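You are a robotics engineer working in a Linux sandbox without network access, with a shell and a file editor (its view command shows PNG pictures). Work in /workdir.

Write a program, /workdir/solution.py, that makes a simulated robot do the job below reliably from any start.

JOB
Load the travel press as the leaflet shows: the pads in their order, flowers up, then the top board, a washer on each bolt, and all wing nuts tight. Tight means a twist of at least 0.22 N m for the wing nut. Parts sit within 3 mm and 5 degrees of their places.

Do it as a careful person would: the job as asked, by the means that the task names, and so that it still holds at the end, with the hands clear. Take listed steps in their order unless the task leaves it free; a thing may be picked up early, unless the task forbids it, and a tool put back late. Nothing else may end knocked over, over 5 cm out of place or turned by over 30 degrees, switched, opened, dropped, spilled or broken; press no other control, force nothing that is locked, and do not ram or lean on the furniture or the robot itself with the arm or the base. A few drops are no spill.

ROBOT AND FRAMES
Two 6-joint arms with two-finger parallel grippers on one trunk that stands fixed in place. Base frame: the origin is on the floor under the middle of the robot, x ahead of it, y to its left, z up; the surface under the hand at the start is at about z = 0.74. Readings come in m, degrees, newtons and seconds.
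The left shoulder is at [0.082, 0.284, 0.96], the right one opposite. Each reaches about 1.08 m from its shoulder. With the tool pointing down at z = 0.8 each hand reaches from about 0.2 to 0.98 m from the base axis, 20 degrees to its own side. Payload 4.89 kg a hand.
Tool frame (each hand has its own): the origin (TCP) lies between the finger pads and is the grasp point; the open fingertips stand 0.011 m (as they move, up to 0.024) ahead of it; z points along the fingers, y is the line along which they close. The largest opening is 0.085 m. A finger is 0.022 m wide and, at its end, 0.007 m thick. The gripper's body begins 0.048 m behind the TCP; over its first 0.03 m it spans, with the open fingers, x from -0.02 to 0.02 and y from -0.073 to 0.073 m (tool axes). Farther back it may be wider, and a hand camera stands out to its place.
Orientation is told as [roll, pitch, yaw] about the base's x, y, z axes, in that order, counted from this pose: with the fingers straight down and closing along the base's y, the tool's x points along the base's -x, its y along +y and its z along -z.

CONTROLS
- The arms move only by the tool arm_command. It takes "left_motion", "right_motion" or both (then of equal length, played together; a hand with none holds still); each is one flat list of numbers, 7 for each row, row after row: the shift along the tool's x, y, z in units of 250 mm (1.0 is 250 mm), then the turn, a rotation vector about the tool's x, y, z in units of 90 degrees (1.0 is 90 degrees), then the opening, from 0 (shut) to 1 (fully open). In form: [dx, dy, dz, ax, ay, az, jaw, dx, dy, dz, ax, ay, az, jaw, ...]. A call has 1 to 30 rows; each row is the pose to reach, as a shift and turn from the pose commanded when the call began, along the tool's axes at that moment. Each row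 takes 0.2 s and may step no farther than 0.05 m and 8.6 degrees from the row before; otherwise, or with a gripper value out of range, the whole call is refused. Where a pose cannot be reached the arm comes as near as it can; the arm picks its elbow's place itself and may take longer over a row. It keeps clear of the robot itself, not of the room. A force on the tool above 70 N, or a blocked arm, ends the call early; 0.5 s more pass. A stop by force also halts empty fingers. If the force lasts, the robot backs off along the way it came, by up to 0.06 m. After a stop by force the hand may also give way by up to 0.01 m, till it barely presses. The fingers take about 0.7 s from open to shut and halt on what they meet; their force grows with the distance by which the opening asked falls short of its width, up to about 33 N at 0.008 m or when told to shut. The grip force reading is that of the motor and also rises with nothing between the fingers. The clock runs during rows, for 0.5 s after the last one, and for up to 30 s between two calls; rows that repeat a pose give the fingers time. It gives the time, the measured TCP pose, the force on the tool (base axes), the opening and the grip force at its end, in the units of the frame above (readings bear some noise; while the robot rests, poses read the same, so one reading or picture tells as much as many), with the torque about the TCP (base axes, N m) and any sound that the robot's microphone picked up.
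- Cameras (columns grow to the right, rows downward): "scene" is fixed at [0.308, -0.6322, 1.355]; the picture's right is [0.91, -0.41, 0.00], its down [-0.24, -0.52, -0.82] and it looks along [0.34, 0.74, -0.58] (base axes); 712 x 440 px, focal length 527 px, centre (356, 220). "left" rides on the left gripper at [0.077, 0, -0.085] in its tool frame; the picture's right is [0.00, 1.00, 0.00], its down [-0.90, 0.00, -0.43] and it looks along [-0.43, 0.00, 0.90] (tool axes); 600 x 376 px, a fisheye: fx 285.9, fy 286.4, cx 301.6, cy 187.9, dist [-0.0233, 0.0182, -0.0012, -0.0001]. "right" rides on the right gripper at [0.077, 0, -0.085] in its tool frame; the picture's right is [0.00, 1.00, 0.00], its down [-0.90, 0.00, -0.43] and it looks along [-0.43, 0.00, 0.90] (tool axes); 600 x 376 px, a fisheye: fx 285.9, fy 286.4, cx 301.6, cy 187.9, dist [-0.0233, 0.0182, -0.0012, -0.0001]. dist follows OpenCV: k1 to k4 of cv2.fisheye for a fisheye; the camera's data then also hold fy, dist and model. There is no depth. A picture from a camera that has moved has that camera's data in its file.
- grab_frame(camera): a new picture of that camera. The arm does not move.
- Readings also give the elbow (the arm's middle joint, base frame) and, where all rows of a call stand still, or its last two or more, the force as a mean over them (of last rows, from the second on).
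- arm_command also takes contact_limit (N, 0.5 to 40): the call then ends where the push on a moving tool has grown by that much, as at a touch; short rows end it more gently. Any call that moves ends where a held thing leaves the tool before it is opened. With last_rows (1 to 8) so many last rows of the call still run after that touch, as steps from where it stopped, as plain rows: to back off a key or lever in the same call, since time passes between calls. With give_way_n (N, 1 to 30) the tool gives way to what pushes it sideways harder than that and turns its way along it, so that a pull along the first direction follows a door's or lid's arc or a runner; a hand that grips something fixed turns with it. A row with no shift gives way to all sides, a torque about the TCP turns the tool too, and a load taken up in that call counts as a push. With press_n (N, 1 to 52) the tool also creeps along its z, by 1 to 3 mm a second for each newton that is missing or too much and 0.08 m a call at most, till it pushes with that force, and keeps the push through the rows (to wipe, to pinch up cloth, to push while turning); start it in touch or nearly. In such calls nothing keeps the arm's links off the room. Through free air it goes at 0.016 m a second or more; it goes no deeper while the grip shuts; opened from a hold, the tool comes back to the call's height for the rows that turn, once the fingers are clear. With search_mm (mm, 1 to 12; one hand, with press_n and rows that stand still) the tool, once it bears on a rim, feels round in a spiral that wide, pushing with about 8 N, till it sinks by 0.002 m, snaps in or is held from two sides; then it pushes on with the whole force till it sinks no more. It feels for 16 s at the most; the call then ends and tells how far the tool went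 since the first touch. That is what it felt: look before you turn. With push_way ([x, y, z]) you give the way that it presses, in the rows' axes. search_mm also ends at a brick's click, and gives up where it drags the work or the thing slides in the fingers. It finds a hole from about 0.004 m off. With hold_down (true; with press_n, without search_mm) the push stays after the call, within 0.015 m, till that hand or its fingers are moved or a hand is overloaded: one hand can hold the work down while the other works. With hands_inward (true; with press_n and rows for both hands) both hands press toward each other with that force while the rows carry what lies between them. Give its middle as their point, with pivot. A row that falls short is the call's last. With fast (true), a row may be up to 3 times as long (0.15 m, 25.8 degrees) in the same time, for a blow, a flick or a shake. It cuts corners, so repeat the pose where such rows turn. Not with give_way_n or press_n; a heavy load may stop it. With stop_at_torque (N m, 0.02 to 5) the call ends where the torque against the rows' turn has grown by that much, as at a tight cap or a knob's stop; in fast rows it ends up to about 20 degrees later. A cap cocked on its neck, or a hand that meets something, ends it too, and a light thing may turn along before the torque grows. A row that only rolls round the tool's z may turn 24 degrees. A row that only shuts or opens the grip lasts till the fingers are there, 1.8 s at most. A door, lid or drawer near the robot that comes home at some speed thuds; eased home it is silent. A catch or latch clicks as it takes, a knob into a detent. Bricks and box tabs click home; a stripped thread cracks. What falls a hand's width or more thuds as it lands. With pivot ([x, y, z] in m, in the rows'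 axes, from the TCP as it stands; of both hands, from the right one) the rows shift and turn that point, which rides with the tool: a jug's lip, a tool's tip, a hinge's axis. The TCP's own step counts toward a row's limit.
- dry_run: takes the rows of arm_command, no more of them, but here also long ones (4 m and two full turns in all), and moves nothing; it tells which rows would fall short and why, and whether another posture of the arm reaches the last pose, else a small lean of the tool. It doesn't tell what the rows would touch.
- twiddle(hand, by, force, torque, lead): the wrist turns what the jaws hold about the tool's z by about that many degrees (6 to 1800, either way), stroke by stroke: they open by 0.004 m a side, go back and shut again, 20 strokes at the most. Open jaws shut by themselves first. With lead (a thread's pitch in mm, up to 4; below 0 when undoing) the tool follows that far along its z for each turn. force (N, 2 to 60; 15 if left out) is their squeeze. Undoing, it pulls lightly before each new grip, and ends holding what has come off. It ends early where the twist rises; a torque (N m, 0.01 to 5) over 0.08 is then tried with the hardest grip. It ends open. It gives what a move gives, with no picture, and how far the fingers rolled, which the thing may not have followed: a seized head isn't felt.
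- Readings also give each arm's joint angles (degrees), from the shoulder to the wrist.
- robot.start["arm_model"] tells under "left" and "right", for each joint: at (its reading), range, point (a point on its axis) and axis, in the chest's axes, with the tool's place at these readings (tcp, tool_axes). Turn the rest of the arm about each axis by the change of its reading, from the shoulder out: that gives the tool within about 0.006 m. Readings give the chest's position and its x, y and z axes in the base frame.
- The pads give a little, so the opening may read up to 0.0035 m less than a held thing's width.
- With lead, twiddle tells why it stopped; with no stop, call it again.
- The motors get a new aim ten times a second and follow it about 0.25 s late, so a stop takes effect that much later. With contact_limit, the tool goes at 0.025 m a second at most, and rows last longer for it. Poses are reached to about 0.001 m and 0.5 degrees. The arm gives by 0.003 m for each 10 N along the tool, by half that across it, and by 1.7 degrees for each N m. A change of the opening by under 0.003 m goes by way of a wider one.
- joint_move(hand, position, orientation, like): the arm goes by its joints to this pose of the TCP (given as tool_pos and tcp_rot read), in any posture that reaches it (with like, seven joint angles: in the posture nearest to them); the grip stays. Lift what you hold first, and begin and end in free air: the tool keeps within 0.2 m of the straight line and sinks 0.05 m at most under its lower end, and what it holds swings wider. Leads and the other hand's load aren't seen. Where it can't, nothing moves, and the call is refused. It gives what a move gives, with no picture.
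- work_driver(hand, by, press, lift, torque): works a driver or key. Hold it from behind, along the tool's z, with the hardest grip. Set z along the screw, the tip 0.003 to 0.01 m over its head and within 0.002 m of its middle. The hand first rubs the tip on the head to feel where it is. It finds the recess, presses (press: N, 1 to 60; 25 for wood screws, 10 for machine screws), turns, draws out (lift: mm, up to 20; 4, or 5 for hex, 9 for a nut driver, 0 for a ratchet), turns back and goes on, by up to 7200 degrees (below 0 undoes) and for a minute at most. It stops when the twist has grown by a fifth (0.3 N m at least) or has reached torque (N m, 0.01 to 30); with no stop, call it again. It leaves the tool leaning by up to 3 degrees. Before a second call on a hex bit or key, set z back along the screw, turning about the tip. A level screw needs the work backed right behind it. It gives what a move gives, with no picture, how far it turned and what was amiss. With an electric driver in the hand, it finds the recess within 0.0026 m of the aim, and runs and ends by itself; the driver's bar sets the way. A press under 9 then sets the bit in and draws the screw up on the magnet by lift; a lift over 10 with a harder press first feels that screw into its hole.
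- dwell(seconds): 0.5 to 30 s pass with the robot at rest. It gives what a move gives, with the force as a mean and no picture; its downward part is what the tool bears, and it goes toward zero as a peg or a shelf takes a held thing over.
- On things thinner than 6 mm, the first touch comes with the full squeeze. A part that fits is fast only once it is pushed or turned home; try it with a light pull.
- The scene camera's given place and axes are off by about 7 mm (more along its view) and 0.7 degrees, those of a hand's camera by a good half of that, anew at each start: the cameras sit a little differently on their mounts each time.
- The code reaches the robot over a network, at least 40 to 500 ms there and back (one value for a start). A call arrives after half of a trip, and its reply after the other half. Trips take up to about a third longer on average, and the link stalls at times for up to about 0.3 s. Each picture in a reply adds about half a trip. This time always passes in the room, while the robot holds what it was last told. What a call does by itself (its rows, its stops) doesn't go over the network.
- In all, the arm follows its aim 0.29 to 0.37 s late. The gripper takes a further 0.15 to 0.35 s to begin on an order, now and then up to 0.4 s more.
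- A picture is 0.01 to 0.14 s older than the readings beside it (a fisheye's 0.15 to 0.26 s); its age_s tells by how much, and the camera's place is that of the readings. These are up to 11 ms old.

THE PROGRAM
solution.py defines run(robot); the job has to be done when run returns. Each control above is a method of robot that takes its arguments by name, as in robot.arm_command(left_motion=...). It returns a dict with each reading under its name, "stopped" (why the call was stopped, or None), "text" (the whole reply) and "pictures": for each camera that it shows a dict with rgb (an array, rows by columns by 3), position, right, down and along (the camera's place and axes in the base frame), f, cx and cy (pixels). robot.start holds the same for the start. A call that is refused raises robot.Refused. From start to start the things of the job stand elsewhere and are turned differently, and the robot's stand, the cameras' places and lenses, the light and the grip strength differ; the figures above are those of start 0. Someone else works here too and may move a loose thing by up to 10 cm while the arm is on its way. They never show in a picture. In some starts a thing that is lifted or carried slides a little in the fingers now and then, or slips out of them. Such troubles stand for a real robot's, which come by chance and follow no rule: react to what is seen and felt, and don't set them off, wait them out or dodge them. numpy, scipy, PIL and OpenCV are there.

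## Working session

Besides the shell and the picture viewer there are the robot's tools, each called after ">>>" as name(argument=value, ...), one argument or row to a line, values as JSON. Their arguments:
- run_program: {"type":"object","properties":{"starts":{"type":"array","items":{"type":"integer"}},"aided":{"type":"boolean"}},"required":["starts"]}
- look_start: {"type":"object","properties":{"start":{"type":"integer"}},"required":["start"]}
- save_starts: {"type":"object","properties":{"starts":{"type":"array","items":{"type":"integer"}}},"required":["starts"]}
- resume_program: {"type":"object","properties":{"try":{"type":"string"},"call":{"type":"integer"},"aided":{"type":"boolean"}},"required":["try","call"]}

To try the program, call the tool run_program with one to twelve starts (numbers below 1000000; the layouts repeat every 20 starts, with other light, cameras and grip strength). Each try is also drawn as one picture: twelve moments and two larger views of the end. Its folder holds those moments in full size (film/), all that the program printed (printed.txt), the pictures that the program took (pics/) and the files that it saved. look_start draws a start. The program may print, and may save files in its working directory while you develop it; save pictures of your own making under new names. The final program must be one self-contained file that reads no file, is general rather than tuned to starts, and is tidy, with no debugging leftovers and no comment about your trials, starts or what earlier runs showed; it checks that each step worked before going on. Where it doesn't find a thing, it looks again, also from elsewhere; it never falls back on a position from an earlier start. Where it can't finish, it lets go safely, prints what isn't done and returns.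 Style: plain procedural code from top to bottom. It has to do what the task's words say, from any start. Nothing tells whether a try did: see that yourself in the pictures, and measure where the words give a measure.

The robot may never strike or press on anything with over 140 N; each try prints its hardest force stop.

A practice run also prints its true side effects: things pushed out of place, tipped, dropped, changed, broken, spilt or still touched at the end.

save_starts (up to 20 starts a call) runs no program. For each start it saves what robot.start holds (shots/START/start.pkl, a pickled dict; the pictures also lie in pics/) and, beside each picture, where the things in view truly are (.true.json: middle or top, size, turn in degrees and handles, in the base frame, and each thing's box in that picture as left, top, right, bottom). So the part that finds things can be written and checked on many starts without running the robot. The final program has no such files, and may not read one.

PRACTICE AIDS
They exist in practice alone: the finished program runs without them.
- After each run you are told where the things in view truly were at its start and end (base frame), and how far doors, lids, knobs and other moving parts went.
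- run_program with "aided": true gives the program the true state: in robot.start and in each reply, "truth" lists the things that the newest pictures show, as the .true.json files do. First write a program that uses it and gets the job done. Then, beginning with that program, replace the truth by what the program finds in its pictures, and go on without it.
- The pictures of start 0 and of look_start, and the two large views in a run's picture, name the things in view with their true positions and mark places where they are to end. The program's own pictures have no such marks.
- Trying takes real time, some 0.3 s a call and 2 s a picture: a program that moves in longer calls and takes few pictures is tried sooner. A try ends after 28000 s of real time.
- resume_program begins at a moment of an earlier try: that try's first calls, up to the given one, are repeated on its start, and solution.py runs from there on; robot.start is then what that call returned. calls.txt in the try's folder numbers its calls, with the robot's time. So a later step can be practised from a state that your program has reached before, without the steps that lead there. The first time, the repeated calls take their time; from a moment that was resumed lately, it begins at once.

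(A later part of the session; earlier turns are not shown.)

```bash
cd /workdir && ls && wc -l src/* && cat src/a_head.py src/b_move.py
```

```text
cam0.py
creep.py
creep2.py
e1.py
e2.py
e3.py
e30.py
e31.py
e4.py
e40.py
e41.py
e5.py
e6.py
ed.py
holds.py
lg.sh
lib0.py
m.py
mk.py
mkdrop.py
mock.py
mont.py
mt.py
off.py
pics
runs
seat.py
seats.py
shots
slips.py
solution.py
src
src_020
src_023
src_024
start0
t1.py
t10.py
t11.py
t12.py
t13.py
t14.py
t15.py
t2.py
t3.py
t4.py
t5.py
t6.py
t7.py
t8.py
t9.py
t_nut.py
t_pads.py
t_survey.py
tints.pkl
tr.py
v
x_drop.py
x_pinch.py
x_probe.py
x_second.py
  161 src/a_head.py
  262 src/b_move.py
  134 src/c_cam.py
  229 src/d_find.py
  134 src/e_room.py
  166 src/f_survey.py
  195 src/g_pads.py
  398 src/h_parts.py
   62 src/y_run.py
   66 src/z_dev.py
 1807 total
"""Load the travel press: five pads, the top board, four washers, four tight wing nuts.

Lengths are in metres and angles in degrees. A pose is (position, rotation matrix) in the
base frame; a place is (x, y, yaw) of a thing that lies flat.
"""
import itertools

import cv2
import numpy as np
from scipy.optimize import least_squares
from scipy.spatial.transform import Rotation

# The kit, and the order of the pads on its leaflet.
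PAD_ORDER = ["green", "yellow", "pink", "blue", "white"]
MAT_HALF, MAT_THICK, RAIL_HALF = (0.16, 0.42), 0.009, 0.005
STAND_HALF, STAND_HEIGHT = 0.036, 0.024
PAD_HALF, PAD_SIDE, PAD_THICK = 0.062, 0.0385, 0.004
BOARD_HALF, BASE_THICK, TOP_THICK = 0.07, 0.015, 0.01
HANDLE_HALF, HANDLE_HEIGHT = (0.008, 0.031), 0.022
BOLT_SPAN, BOLT_RADIUS, BOLT_HEIGHT = 0.054, 0.004, 0.056
WASHER_RADIUS, WASHER_HOLE, WASHER_THICK, STRIP_HEIGHT = 0.012, 0.0042, 0.002, 0.008
NUT_SPAN, NUT_HEIGHT, NUT_HOLE, PITCH = 0.039, 0.02, 0.0045, 0.00125
BOSS_RADIUS, BOSS_HEIGHT, WING_HALF = 0.0076, 0.009, 0.0019
WING = np.array([(7, 1.5), (12, 4), (19.3, 12.5), (19.3, 17.5), (15.5, 20), (11, 18.5), (6.5, 9)]) / 1000
PRESS_HEIGHT = BASE_THICK + len(PAD_ORDER) * PAD_THICK + TOP_THICK
TIGHT = 0.36  # N m at the wrist: the 0.22 asked for, and a margin for the noise of its reading
CORNERS = [(1, 1), (-1, 1), (1, -1), (-1, -1)]

# The robot.
SIDE = {"left": 1, "right": -1}
OTHER = {"left": "right", "right": "left"}
TABLE_ABOUT = 0.74
UPPER_ARM, FOREARM = 0.425, 0.392
OPEN = 0.085
LENS = np.array([0.077, 0.0, -0.085])
DOWN = np.diag([-1.0, 1.0, -1.0])
UP = np.array([0.0, 0.0, 1.0])

rig = {}   # the robot and its newest readings
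arms = {}  # for each hand: the commanded pose and opening, and its camera's correction
kit = {}   # where the things were last seen


class Mishap(Exception):
    """A step did not work."""


# ---------------------------------------------------------------- geometry

def turned(vector):
    return cv2.Rodrigues(np.radians(np.asarray(vector, float)))[0]


def rx(angle):
    return turned([angle, 0, 0])


def ry(angle):
    return turned([0, angle, 0])


def rz(angle):
    return turned([0, 0, angle])


def turn_of(rot):
    return Rotation.from_matrix(rot).as_rotvec(degrees=True)


def wrap(angle, period=360):
    return (angle + period / 2) % period - period / 2


def length(vectors):
    return np.linalg.norm(vectors, axis=-1)


def unit(vectors):
    return vectors / (length(vectors)[..., None] + 1e-12)


def bearing(vector):
    return np.degrees(np.arctan2(vector[1], vector[0]))


def flat(place, height=0.0):
    """The pose of a place, at a height over the mat."""
    return np.array([place[0], place[1], kit["level"] + height]), rz(place[2])


def outer(pose, points):
    return pose[0] + np.asarray(points, float) @ pose[1].T


def inner(pose, points):
    return (np.asarray(points, float) - pose[0]) @ pose[1]


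def chain(pose, within):
    return outer(pose, within[0]), pose[1] @ within[1]


def relative(pose, other):
    return inner(pose, other[0]), pose[1].T @ other[1]


def inverse(pose):
    return relative(pose, (np.zeros(3), np.eye(3)))


def raised(pose, by):
    return pose[0] + UP * by, pose[1]


def gap_between(pose, other):
    return length(pose[0] - other[0]) + 0.002 * length(turn_of(pose[1].T @ other[1]))


def tilt_of(rot):
    return np.degrees(np.arccos(np.clip(rot[2, 2], -1, 1)))


def polygon(corners, step=0.004):
    """Points along an anticlockwise outline, and its direction at each."""
    corners = np.array([[x, y, 0.0] for x, y in corners])
    points, ways = [], []
    for a, b in zip(corners, np.roll(corners, -1, axis=0)):
        count = max(2, int(length(b - a) / step))
        points += [a + (b - a) * (i + 1) / (count + 1) for i in range(count)]
        ways += [unit(b - a)] * count
    return np.array(points), np.array(ways)


def oblong(x, y, step=0.004):
    return polygon([(x, -y), (x, y), (-x, y), (-x, -y)], step)


def circle(radius, count=36):
    angles = np.arange(count) * 2 * np.pi / count
    spokes = np.stack([np.cos(angles), np.sin(angles), 0 * angles], axis=1)
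    return radius * spokes, np.cross(UP, spokes)


def pad_outline():
    a, b = PAD_HALF, PAD_SIDE
    return polygon([(a, -b), (a, b), (b, a), (-b, a), (-a, b), (-a, -b), (-b, -a), (b, -a)], 0.003)


def placed(pose, outline):
    return outer(pose, outline[0]), outline[1] @ pose[1].T


def joined(outlines):
    return tuple(np.concatenate(part) for part in zip(*outlines))


PAD_EDGE = pad_outline()
BOARD_EDGE = oblong(BOARD_HALF, BOARD_HALF, 0.0025)
WING_EDGE = polygon(WING, 0.0012)


# ---------------------------------------------------------------- the arms

def measured(hand):
    rot = Rotation.from_euler("xyz", rig[hand + "_tcp_rot"], degrees=True).as_matrix()
    return np.array(rig[hand + "_tool_pos"], float), rot @ DOWN


def opening(hand):
    return rig[hand + "_opening"]


def tip(jaw):
    """How far the fingertips stand ahead of the TCP."""
    return float(np.interp(jaw, [0, 0.024, 0.04, 0.06, OPEN], [0.024, 0.024, 0.0227, 0.019, 0.011]))


def gripper_pieces(jaw):
    """Points on the fingers, their links, the palm and the camera, in the tool frame."""
    def piece(a, b, count):
        across = np.linspace(0, 1, 5)
        rings = np.linspace(a, b, count)
        return np.array([[x * (2 * u - 1), y0 + (y1 - y0) * v, z] for x, y0, y1, z in rings
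                         for u in across for v in across if u in (0, 1) or v in (0, 1)])

    y, z = jaw / 2, tip(jaw)
    finger = [piece([0.011, y, y + 0.007, z], [0.011, y, y + 0.007, z - 0.007], 2),
              piece([0.011, y, y + 0.013, z - 0.007], [0.011, y, y + 0.013, z - 0.038], 7),
              piece([0.02, y + 0.002, y + 0.031, z - 0.04], [0.02, 0.005, 0.064 + 0.12 * jaw, z - 0.09], 9)]
    pieces = finger + [points * [1, -1, 1] for points in finger]
    pieces.append(np.concatenate([circle(0.04, 20)[0] - UP * back for back in np.linspace(0.078, 0.2, 8)]))
    pieces.append(piece([0.02, -0.018, 0.018, 0.01], [0.02, -0.018, 0.018, -0.035], 4) + LENS + [0.006, 0, 0])
    return pieces


def shoulder(hand):
    return np.array([0.06, 0.42 * SIDE[hand], 0.0]) + rig["chest position"]


def posture(hand, pose):
    """The arm at a tool pose: its wrist's middle, the forearm's end, its heading, and if it gets there."""
    wrist = pose[0] - 0.242 * pose[1][:, 2]
    span = wrist - shoulder(hand)
    heading = bearing(span) + SIDE[hand] * np.degrees(np.arcsin(0.134 / max(length(span[:2]), 0.14)))
    across = rz(heading)[:, 1]
    link = np.cross(pose[1][:, 2], across)
    forearm = wrist - 0.1 * unit(link) + 0.127 * SIDE[hand] * across
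    possible = (0.22 < length(forearm - shoulder(hand)) < 0.811 and length(link) > 0.3
                and pose[1][:, 0] @ unit(link) < np.cos(np.radians(12)))
    return wrist, forearm, heading, possible


def arm_points(hand, pose):
    """Middles of balls of about 0.06 m radius that cover an arm; the first four cover its hand."""
    wrist, forearm, heading, _ = posture(hand, pose)
    across, span = rz(heading)[:, 1], forearm - shoulder(hand)
    along = min(UPPER_ARM, (UPPER_ARM ** 2 - FOREARM ** 2 + span @ span) / (2 * length(span)))
    elbow = shoulder(hand) + unit(span) * along + np.cross(unit(span), across) * np.sqrt(UPPER_ARM ** 2 - along ** 2)
    return np.concatenate([[outer(pose, LENS * [0.7, 1, 1])], np.linspace(outer(pose, [0, 0, -0.03]), wrist, 5),
                           np.linspace(wrist, forearm, 4), np.linspace(forearm, elbow, 8),
                           np.linspace(elbow, shoulder(hand), 8) - 0.135 * SIDE[hand] * across])


def reachable(hand, pose):
    wrist, _, _, possible = posture(hand, pose)
    return possible and length((wrist - shoulder(OTHER[hand]))[:2]) > 0.3


def hands_apart(hand, pose, other_pose=None):
    others = arm_points(OTHER[hand], other_pose or arms[OTHER[hand]]["pose"])
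    return length(arm_points(hand, pose)[:, None] - others).min()


def call(control, **arguments):
    try:
        reply = getattr(rig["robot"], control)(**arguments)
    except rig["robot"].Refused as refusal:
        raise Mishap(f"{control} was refused: {refusal}")
    rig.update({key: value for key, value in reply.items() if key.startswith(("left_", "right_"))})
    return reply


def numbers_of(start, rows):
    return [float(value) for position, rot, jaw in rows
            for value in (*inner(start, position) / 0.25, *turn_of(start[1].T @ rot) / 90, jaw / OPEN)]


def rows_along(hand, way, step=0.045, turn=8.3):
    """Rows through the (position, rotation, opening) points of a way; None keeps a value."""
    rows = [(*arms[hand]["pose"], arms[hand]["jaw"])]
    for point in way:
        last = rows[-1]
        position, rot, jaw = (old if new is None else new for old, new in zip(last, point))
        swing = turn_of(last[1].T @ rot)
        count = int(max(1, np.ceil(length(position - last[0]) / step), np.ceil(length(swing) / turn)))
        rows += [(last[0] + (position - last[0]) * share, last[1] @ turned(swing * share), jaw)
                 for share in np.arange(1, count + 1) / count]
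    return rows[1:]


def holds(hand):
    """Whether the fingers stand as far apart as their load is wide."""
    return -0.003 < opening(hand) - arms[hand]["load"] < 0.006


def track(hand, rows, reply, pressed):
    """Follow the commanded pose through a call. A stop leaves it in doubt, which later readings mend."""
    arm, start, (position, rot) = arms[hand], arms[hand]["pose"], measured(hand)
    arm["pose"], arm["jaw"] = rows[-1][:2], rows[-1][2]
    if reply["stopped"] and "row's line" in reply["text"]:
        way, axis = unit(rows[-1][0] - start[0]), unit(turn_of(start[1].T @ rows[0][1]).round(6))
        arm["pose"] = (start[0] + way * (way @ (position - start[0])),
                       start[1] @ turned(axis * (axis @ turn_of(start[1].T @ rot))))
        arm["doubt"] = arm["doubt"] + 0.3 * way ** 2
    elif reply["stopped"] or pressed or gap_between(arm["pose"], (position, rot)) > 0.01:
        arm["pose"], arm["doubt"] = (position, rot), np.ones(3)
    elif length(np.array(rig[hand + "_force"])) < 2.5 and length(rows[-1][0] - start[0]) > 0.002:
        share = arm["doubt"] / (arm["doubt"] + 2)
        arm["pose"] = arm["pose"][0] + share * (position - arm["pose"][0]), arm["pose"][1]
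        arm["doubt"] = arm["doubt"] * (1 - share)


def play(hand, rows, **options):
    """Run rows, and tell whether the touch or the twist that was asked for ended them."""
    while rows:
        part, rows = rows[:30], rows[30:]
        reply = call("arm_command", **{hand + "_motion": numbers_of(arms[hand]["pose"], part)}, **options)
        track(hand, part, reply, "press_n" in options)
        stopped = reply["stopped"] or ""
        if arms[hand]["load"] and not holds(hand):
            arms[hand]["load"] = None
            raise Mishap("the part slipped out of the fingers")
        if "left the tool" in stopped:
            done = np.argmin([gap_between(row, arms[hand]["pose"]) for row in part])
            rows = rows_along(hand, part[done:] + rows)
        elif "asked" in stopped:
            return True
        elif stopped:
            raise Mishap(stopped)
        elif "out of reach" in reply["text"] and not rows and gap_between(part[-1], measured(hand)) > 0.006:
            raise Mishap(f"the {hand} arm fell short")
    return False


def move(hand, position=None, rot=None, jaw=None, step=0.045, turn=8.3, **options):
    return play(hand, rows_along(hand, [(position, rot, jaw)], step, turn), **options)


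def shift(hand, by, **options):
    return move(hand, arms[hand]["pose"][0] + by, **options)


def sink(hand, depth, step=0.002, limit=3):
    """Go down till something is touched, and tell whether it was."""
    return shift(hand, -UP * depth, step=step, contact_limit=limit)


def centre(hand, point, axes=(1, 1, 0)):
    """Take out the miss that the joints' friction leaves."""
    for _ in range(3):
        miss = (point - measured(hand)[0]) * axes
        if length(miss) > 0.001:
            shift(hand, 0.7 * miss)


def grasp(hand, width):
    """Shut the fingers on a part of a given width, or with None on whatever is there."""
    move(hand, jaw=0.0)
    arms[hand].update({"load": width or max(opening(hand), 0.005), "way back": []})
    if not holds(hand):
        release(hand)
        raise Mishap("the fingers missed the part")


def release(hand, room=0.01):
    arms[hand]["load"] = None
    move(hand, jaw=min(OPEN, opening(hand) + room))


def lean_and_yaw(hand, pose):
    """A tool's rotation as a lean from straight down after a yaw that the last joint can give."""
    axis = np.cross(-UP, pose[1][:, 2])
    lean = unit(axis) * np.degrees(np.arctan2(length(axis), -pose[1][2, 2]))
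    heading = posture(hand, pose)[2]
    return np.array([*lean, heading + wrap(bearing(-(turned(-lean) @ pose[1])[:, 0]) - heading)])


def way_to(hand, pose, jaw=None, height=0.135, bulge=0.0):
    """A way to a pose: up to a height over the mat, across in a line or a bow, and down with a slow end."""
    start = arms[hand]["pose"]
    ends = [np.array([*position[:2], max(position[2], kit["level"] + height)]) for position in (start[0], pose[0])]
    first, last = lean_and_yaw(hand, start), lean_and_yaw(hand, pose)
    count = int(max(length(ends[1] - ends[0]) / 0.044, length(last - first) / 8)) + 1
    way = [(ends[0], None, None)]
    for share in np.arange(1, count + 1) / count:
        angles = first + (last - first) * share
        position, rot = ends[0] + (ends[1] - ends[0]) * share, turned(angles[:3]) @ rz(angles[3]) @ DOWN
        position += bulge * np.sin(np.pi * share) * unit(np.cross(UP, ends[1] - ends[0]))
        ahead = rz(posture(hand, (position, rot))[2])[:, 0]
        tries = (position - ahead * back for back in (0, 0.015, 0.03, -0.02, 0.05, -0.04, 0.08))
        way.append((next((spot for spot in tries if reachable(hand, (spot, rot))), position), rot, jaw))
    return way + [(pose[0] + UP * 0.004, None, None), (pose[0] + UP * 0.001, None, None), (*pose, None)]


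def allowed(hand, way):
    """Whether the robot itself finds every point of a way in reach, once an idle other hand has made room."""
    rows = rows_along(hand, way, step=0.3, turn=45)
    rows = [rows[int(i)] for i in np.linspace(0, len(rows) - 1, min(len(rows), 30))]
    motion = {hand + "_motion": numbers_of(arms[hand]["pose"], rows)}
    try:
        text = call("dry_run", **motion)["text"]
    except Mishap:
        return False
    if "other arm" in text and make_room(hand, rows, 0.25):
        text = call("dry_run", **motion)["text"]
    return "short" not in text


def rest_pose(hand):
    return np.array([0.46, 0.52 * SIDE[hand], kit["level"] + 0.25]), DOWN


def busy(hand):
    return bool(arms[hand]["load"] or arms[hand]["bracing"])


def steer(hand, pose, jaw=None, height=0.135):
    """Go to a pose, by a detour if the other arm is in the way."""
    def rows_by(more, bulge):
        return rows_along(hand, way_to(hand, pose, jaw, height + more, bulge), 0.03 if arms[hand]["load"] else 0.045)

    def room(rows):
        return min(0.12, *(hands_apart(hand, row[:2]) for row in rows))

    rows, at_start = rows_by(0, 0), room([arms[hand]["pose"]])
    if room(rows) < at_start - 0.003:
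        detours = itertools.starmap(rows_by, itertools.product((0, 0.12, 0.24), (0, 0.08, -0.08, 0.16, -0.16)))
        rows = max([rows] + [each for each in detours if all(reachable(hand, row) for row in each)],
                   key=lambda each: round(room(each), 2))
    if room(rows) < min(0.1, at_start - 0.005):
        raise Mishap(f"the {OTHER[hand]} arm is in the way")
    play(hand, rows)


def make_room(hand, poses, needed=0.17):
    """Send the other hand aside if it is idle and near any of these poses; tells whether it went."""
    def room(pose):
        return min(needed, min(hands_apart(hand, each[:2], pose) for each in poses))

    other = OTHER[hand]
    aside = rest_pose(other)[0] + np.array([(0, 0, 0), (6, 10, 0), (16, 6, 0), (12, 20, 0), (26, 16, 0)]) * [-0.01, 0.01 * SIDE[other], 0]
    pose = max([arms[other]["pose"]] + [(spot, DOWN) for spot in aside if gaps_to_room(spot) > 0.08], key=room)
    if busy(other) or gap_between(pose, arms[other]["pose"]) < 0.02:
        return False
    steer(other, pose)
    return True


def travel(hand, pose, jaw=None, height=0.135):
    make_room(hand, rows_along(hand, way_to(hand, pose, jaw, height)))
    steer(hand, pose, jaw, height)
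```

```bash
cd /workdir && cat src/g_pads.py
```

```text
# ---------------------------------------------------------------- the pads

def tipped(pad, tilt, pivot):
    """The pose of a pad's underside with its near edge (toward -x) raised about a line at x = pivot."""
    return chain(pad, (np.array([pivot, 0, 0]) - ry(tilt) @ [pivot, 0, 0], ry(tilt)))


def pinch(pad, hold, lead, slack=0.0):
    """The row whose lower finger touches a pad's near edge, with the fingers steeper than the pad by lead."""
    jaw = (PAD_THICK + slack + hold["depth"] * np.sin(np.radians(lead))) / np.cos(np.radians(lead))
    along, _, up = (rz(hold["swing"]) @ ry(lead)).T
    position = [-PAD_HALF, hold["offset"], 0] + up * jaw / 2 - along * (tip(jaw) - hold["depth"])
    rot = np.array([np.cross(hold["roll"] * up, along), hold["roll"] * up, along]).T
    return (*chain(pad, (position, rot)), jaw)


def picking_way(face, hold):
    """Rows that reach under a pad's edge and tip it up, wedged between the closing fingers."""
    pad = chain(face, (-UP * PAD_THICK, rz(hold["side"])))
    rise = -np.degrees(np.arcsin(pad[1][2, 0]))
    lead, tilt = max(hold["slope"] - rise, 5), max(hold["tilt"] - rise, 2)
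    under = pinch(raised(pad, -0.002), hold, lead, 0.006)
    way = [(under[0] - pad[1][:, 0] * (hold["depth"] * np.cos(np.radians(lead)) + 0.005), *under[1:]), under]
    return way + [pinch(tipped(pad, tilt * share, STAND_HALF), hold, lead + (2 - lead) * share) for share in np.linspace(0, 1, 7)]


def laying_way(hold):
    """Rows that set a pad's far edge on the stack and let its near edge down between the bolts."""
    tilt, place = hold["tilt"] + 3, kit["press"] + [0, 0, hold["side"] + hold["turn"]]
    back = 0.012 * (1 - np.cos(np.radians(tilt))) + PAD_THICK * np.sin(np.radians(tilt)) - 0.001
    toward = rz(place[2])[:, 0]
    way = [(*pinch(tipped(flat(place - toward * (back + more), kit["stack"] + over), tilt, PAD_HALF), hold, 0)[:2], 0.0)
           for more, over in ((0.004, BOLT_HEIGHT + 0.012 - kit["stack"]), (0.004, 0.003), (0, 0.001))]
    for share in np.linspace(0, 1, 7):
        pad = tipped(flat(place - toward * back * (1 - share), kit["stack"]), tilt + (7 - tilt) * share, PAD_HALF)
        way.append(pinch(pad, hold, 38 * share, 0.007))
    return way + [(way[-1][0] - toward * 0.02, *way[-1][1:])]


def choose_hold(name, face):
    """The plainest choice of hand, edge and slope that leaves room for taking a pad and for laying it; or None."""
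    def awkwardness(hold):
        sideways = sum(abs(wrap(yaw + hold["side"] + turn + SIDE[hold["hand"]] * 75)) for turn in (0, hold["turn"]))
        return (50 * abs(hold["offset"]) + (hold["slope"] - 45) / 15 + (hold["tilt"] - 21) / 20 + 3 * bool(hold["turn"])
                + sideways / 70 + 0.5 * (hold["roll"] == SIDE[hold["hand"]])
                + 9 * (kit["tried"].count((name, hold["hand"], hold["side"], hold["turn"])) > 2))

    yaw = bearing(face[1][:, 0])
    options = dict(hand=SIDE, side=(0, 90, -90), roll=(1, -1), turn=(0, 90, -90, 180), slope=(45, 52, 58), tilt=(21, 27, 33, 39),
                   offset=(0, 0.01, -0.01, 0.018, -0.018), depth=[0.016], swing=[0])
    choices = sorted((dict(zip(options, values)) for values in itertools.product(*options.values())), key=awkwardness)
    for room, most, ignored in ((0.005, 2.7, ()), (0.002, 3.4, ()), (0.002, 7, ()), (0.0005, 99, ("nut",))):
        for hold in (hold for hold in choices if awkwardness(hold) < most):
            hand, picking, laying = hold["hand"], picking_way(face, hold), laying_way(hold)
            rows = [picking[0], picking[5], picking[-1], laying[0], laying[2], laying[-1]]
            but = (name, *ignored)
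            if (all(reachable(hand, row) for row in rows)
                    and all(clearance(hand, row[:2], row[2], but) > room for row in rows[:3])
                    and all(clearance(hand, row[:2], row[2], (*but, "press")) > room for row in rows[3:])
                    and allowed(hand, way_to(hand, rows[0][:2])[:-3:3] + rows)):
                return hold
    return None


def measure_hold(view, hold):
    """Find in a picture by the other hand how the pad sits in the fingers."""
    def face(numbers):
        seat = dict(hold, offset=numbers[0], depth=numbers[1], swing=numbers[2])
        tool = pinch((np.zeros(3), np.eye(3)), seat, 0)[:2]
        sagged = (np.array([-0.05, 0, 0]) + ry(numbers[3]) @ [0.05, 0, PAD_THICK], ry(numbers[3]))
        return chain(measured(hold["hand"]), relative(tool, sagged))

    guess, best = np.array([hold["offset"], hold["depth"], hold["swing"], 0]), (None, 0)
    for deeper, swing in itertools.product((0, -0.007, 0.007), (0, -8, 8, -16, 16)):
        if best[1] < 0.85:
            best = max(best, fit([view], [view["image"]], lambda n, view: placed(face(n), PAD_EDGE), guess + [0, deeper, swing, 0],
                                 [0.004, 0.004, 4, 1.5], (10, 6, 3, 2)), key=lambda each: each[1])
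    log("hold share", best[1])
    if best[1] > 0.6:
        hold.update(zip(("offset", "depth", "swing"), best[0]))
    return best[1] > 0.6


def draw_back(face, home):
    """Draw a pad some way back to its pose on its stand, with two fingertips on its face."""
    off = (face[0] - home[0]) * [1, 1, 0]
    way, swing = unit(off) * min(length(off), 0.044), bearing(home[1][:, 0]) - bearing(face[1][:, 0])
    spot = face[0] + UP * tip(0) - unit(off - face[1][:, 2] * (off @ face[1][:, 2])) * min(length(off - way / 2), 0.042)
    poses = [(hand, upright(spot, bearing(way) + turn)) for hand in hands_for(spot) for turn in (0, 180, 90, -90)]
    hand, pose, later = first_allowed((hand, pose, (spot - way, rz(swing) @ pose[1])) for hand, pose in poses if strain(hand, pose) < 120)
    travel(hand, raised(pose, 0.015), 0.028)
    sink(hand, 0.019 + max(spot[2] - tip(0) - home[0][2], 0), 0.002)
    move(hand, arms[hand]["pose"][0] - way, later[1], step=0.004, turn=3, press_n=4)
    shift(hand, UP * 0.02, step=0.005)


def in_press(face, thickness):
    """Whether a pad or the top board lies level on the stack, where the bolts hold it in its place."""
    miss = inner(flat(kit["press"], kit["stack"] + thickness), face[0])
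    return length(miss) < 0.01 and abs(miss[2]) < 0.005 and tilt_of(face[1]) < 5


def take_pad(name, face):
    """Pinch a pad's edge and lift it; one that has slid is first drawn back onto its stand. Gives the hold."""
    home = flat(kit["stands"].get(name, kit["sheets"][name][0]), STAND_HEIGHT + PAD_THICK)
    for draws in range(8):
        slid = draws < 5 and gap_between(face, home) > 0.012 and length(face[0] - home[0]) < 0.075
        hold = None if slid else choose_hold(name, face)
        if hold or gap_between(face, home) < 0.004:
            break
        draw_back(face, home)
        face = locate_sheet(name)
    if not hold:
        raise Mishap("no hand finds room to take it")
    kit["tried"].append((name, hold["hand"], hold["side"], hold["turn"]))
    hand, way = hold["hand"], picking_way(face, hold)
    make_room(hand, way)
    travel(hand, raised(way[0], 0.025), way[0][2])
    if sink(hand, 0.025, 0.005, 4) or move(hand, *way[1], step=0.004, contact_limit=4):
        move(hand, *raised(way[0], 0.003), step=0.006)
        raise Mishap("the fingers met something beside it")
    try:
        if hold["tilt"] < 30:  # shutting anew from ajar gives the full squeeze, but a steep pad would slide meanwhile
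            play(hand, rows_along(hand, way[2:]))
            play(hand, rows_along(hand, [(None, None, 0.0085), (None, None, 0.0)]))
        else:
            play(hand, rows_along(hand, way[2:6] + [(*row[:2], 0.0) for row in way[6:]]))
        grasp(hand, PAD_THICK)
    except Mishap:
        play(hand, rows_along(hand, way[::-1], 0.006))
        raise
    arms[hand]["way back"] = way[::-1]
    shift(hand, UP * 0.03, step=0.012)
    return hold


def set_pad_down(hold):
    """Carry a pad over the press, where the other hand's camera sees both, and let it down on the stack."""
    hand, watcher = hold["hand"], OTHER[hold["hand"]]
    over = laying_way(hold)[0]
    waits = ((over[0] - rz(turn) @ unit(over[1][:, 2] * [1, 1, 0]) * 0.13, over[1]) for turn in (0, 45, -45, 90, -90))
    wait = next((pose for pose in waits if reachable(hand, pose) and allowed(hand, way_to(hand, pose))), over[:2])
    travel(hand, wait, height=0.21 if hold["turn"] else 0.14)
    locate_press([watcher], [row[:2] for row in laying_way(hold)[::5]])
    for _ in range(4):
        move(hand, *laying_way(hold)[0], step=0.02)
        if measure_hold(picture(watcher), hold) and gap_between(laying_way(hold)[0], arms[hand]["pose"]) < 0.008:
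            break
    else:
        raise Mishap("it does not show well in the fingers")
    way = laying_way(hold)
    move(hand, *way[0], step=0.003)
    if move(hand, *way[1], step=0.005, contact_limit=3) and measured(hand)[0][2] > way[1][0][2] + 0.006:
        raise Mishap("it met a bolt")
    move(hand, *way[2], step=0.002)
    arms[hand]["load"] = None
    play(hand, rows_along(hand, way[3:-1]))
    move(hand, *way[-1], step=0.004)
    away = way[-1][0] + 3 * (way[-1][0] - way[-2][0]) + UP * 0.08, way[-1][1]
    away = away if allowed(hand, [(*away, None)]) else raised(way[-1], 0.08)
    make_room(hand, [away], 0.15)
    move(hand, *away)


def lies_square(view):
    """Whether a pad's outline shows on the stack within 3 mm and 5 degrees of its place."""
    found = [fit([view], [view["image"]], lambda n, view: placed(flat(n, kit["stack"]), PAD_EDGE),
                 kit["press"] + rz(kit["press"][2] + way)[:, 0] * 0.0015, [0.001, 0.001, 2], (2, 2)) for way in range(0, 360, 90)]
    log("pad off", *[(brief((place - kit["press"]) * [1000, 1000, 1]), round(share, 2)) for place, share in found])
    return any(share > 0.4 and length(place[:2] - kit["press"][:2]) < 0.003 and abs(place[2] - kit["press"][2]) < 5
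               for place, share in found)


def check_layer(name, thickness):
    """See with the nearer hand that a pad or the top board lies square on the stack, and only then count it as laid."""
    before = {"laid": kit["laid"], "stack": kit["stack"], "sheets": {**kit["sheets"], name: (kit["press"], BOLT_HEIGHT)}}
    kit.update(laid=kit["laid"] + [name], stack=kit["stack"] + thickness)
    del kit["sheets"][name]
    hands = sorted(SIDE, key=lambda hand: length(posture(hand, arms[hand]["pose"])[0][:2] - kit["press"][:2]))
    try:
        view = locate_press(hands, facing=bearing(-arms[hands[0]]["pose"][1][:, 0]))
        if name in PAD_ORDER and not lies_square(view):
            raise Mishap("it does not lie square on the press")
    except Mishap:
        kit.update(before)
        raise


def lay_pad(name):
    face = locate_sheet(name)
    if not in_press(face, PAD_THICK):
        set_pad_down(take_pad(name, face))
    check_layer(name, PAD_THICK)
```

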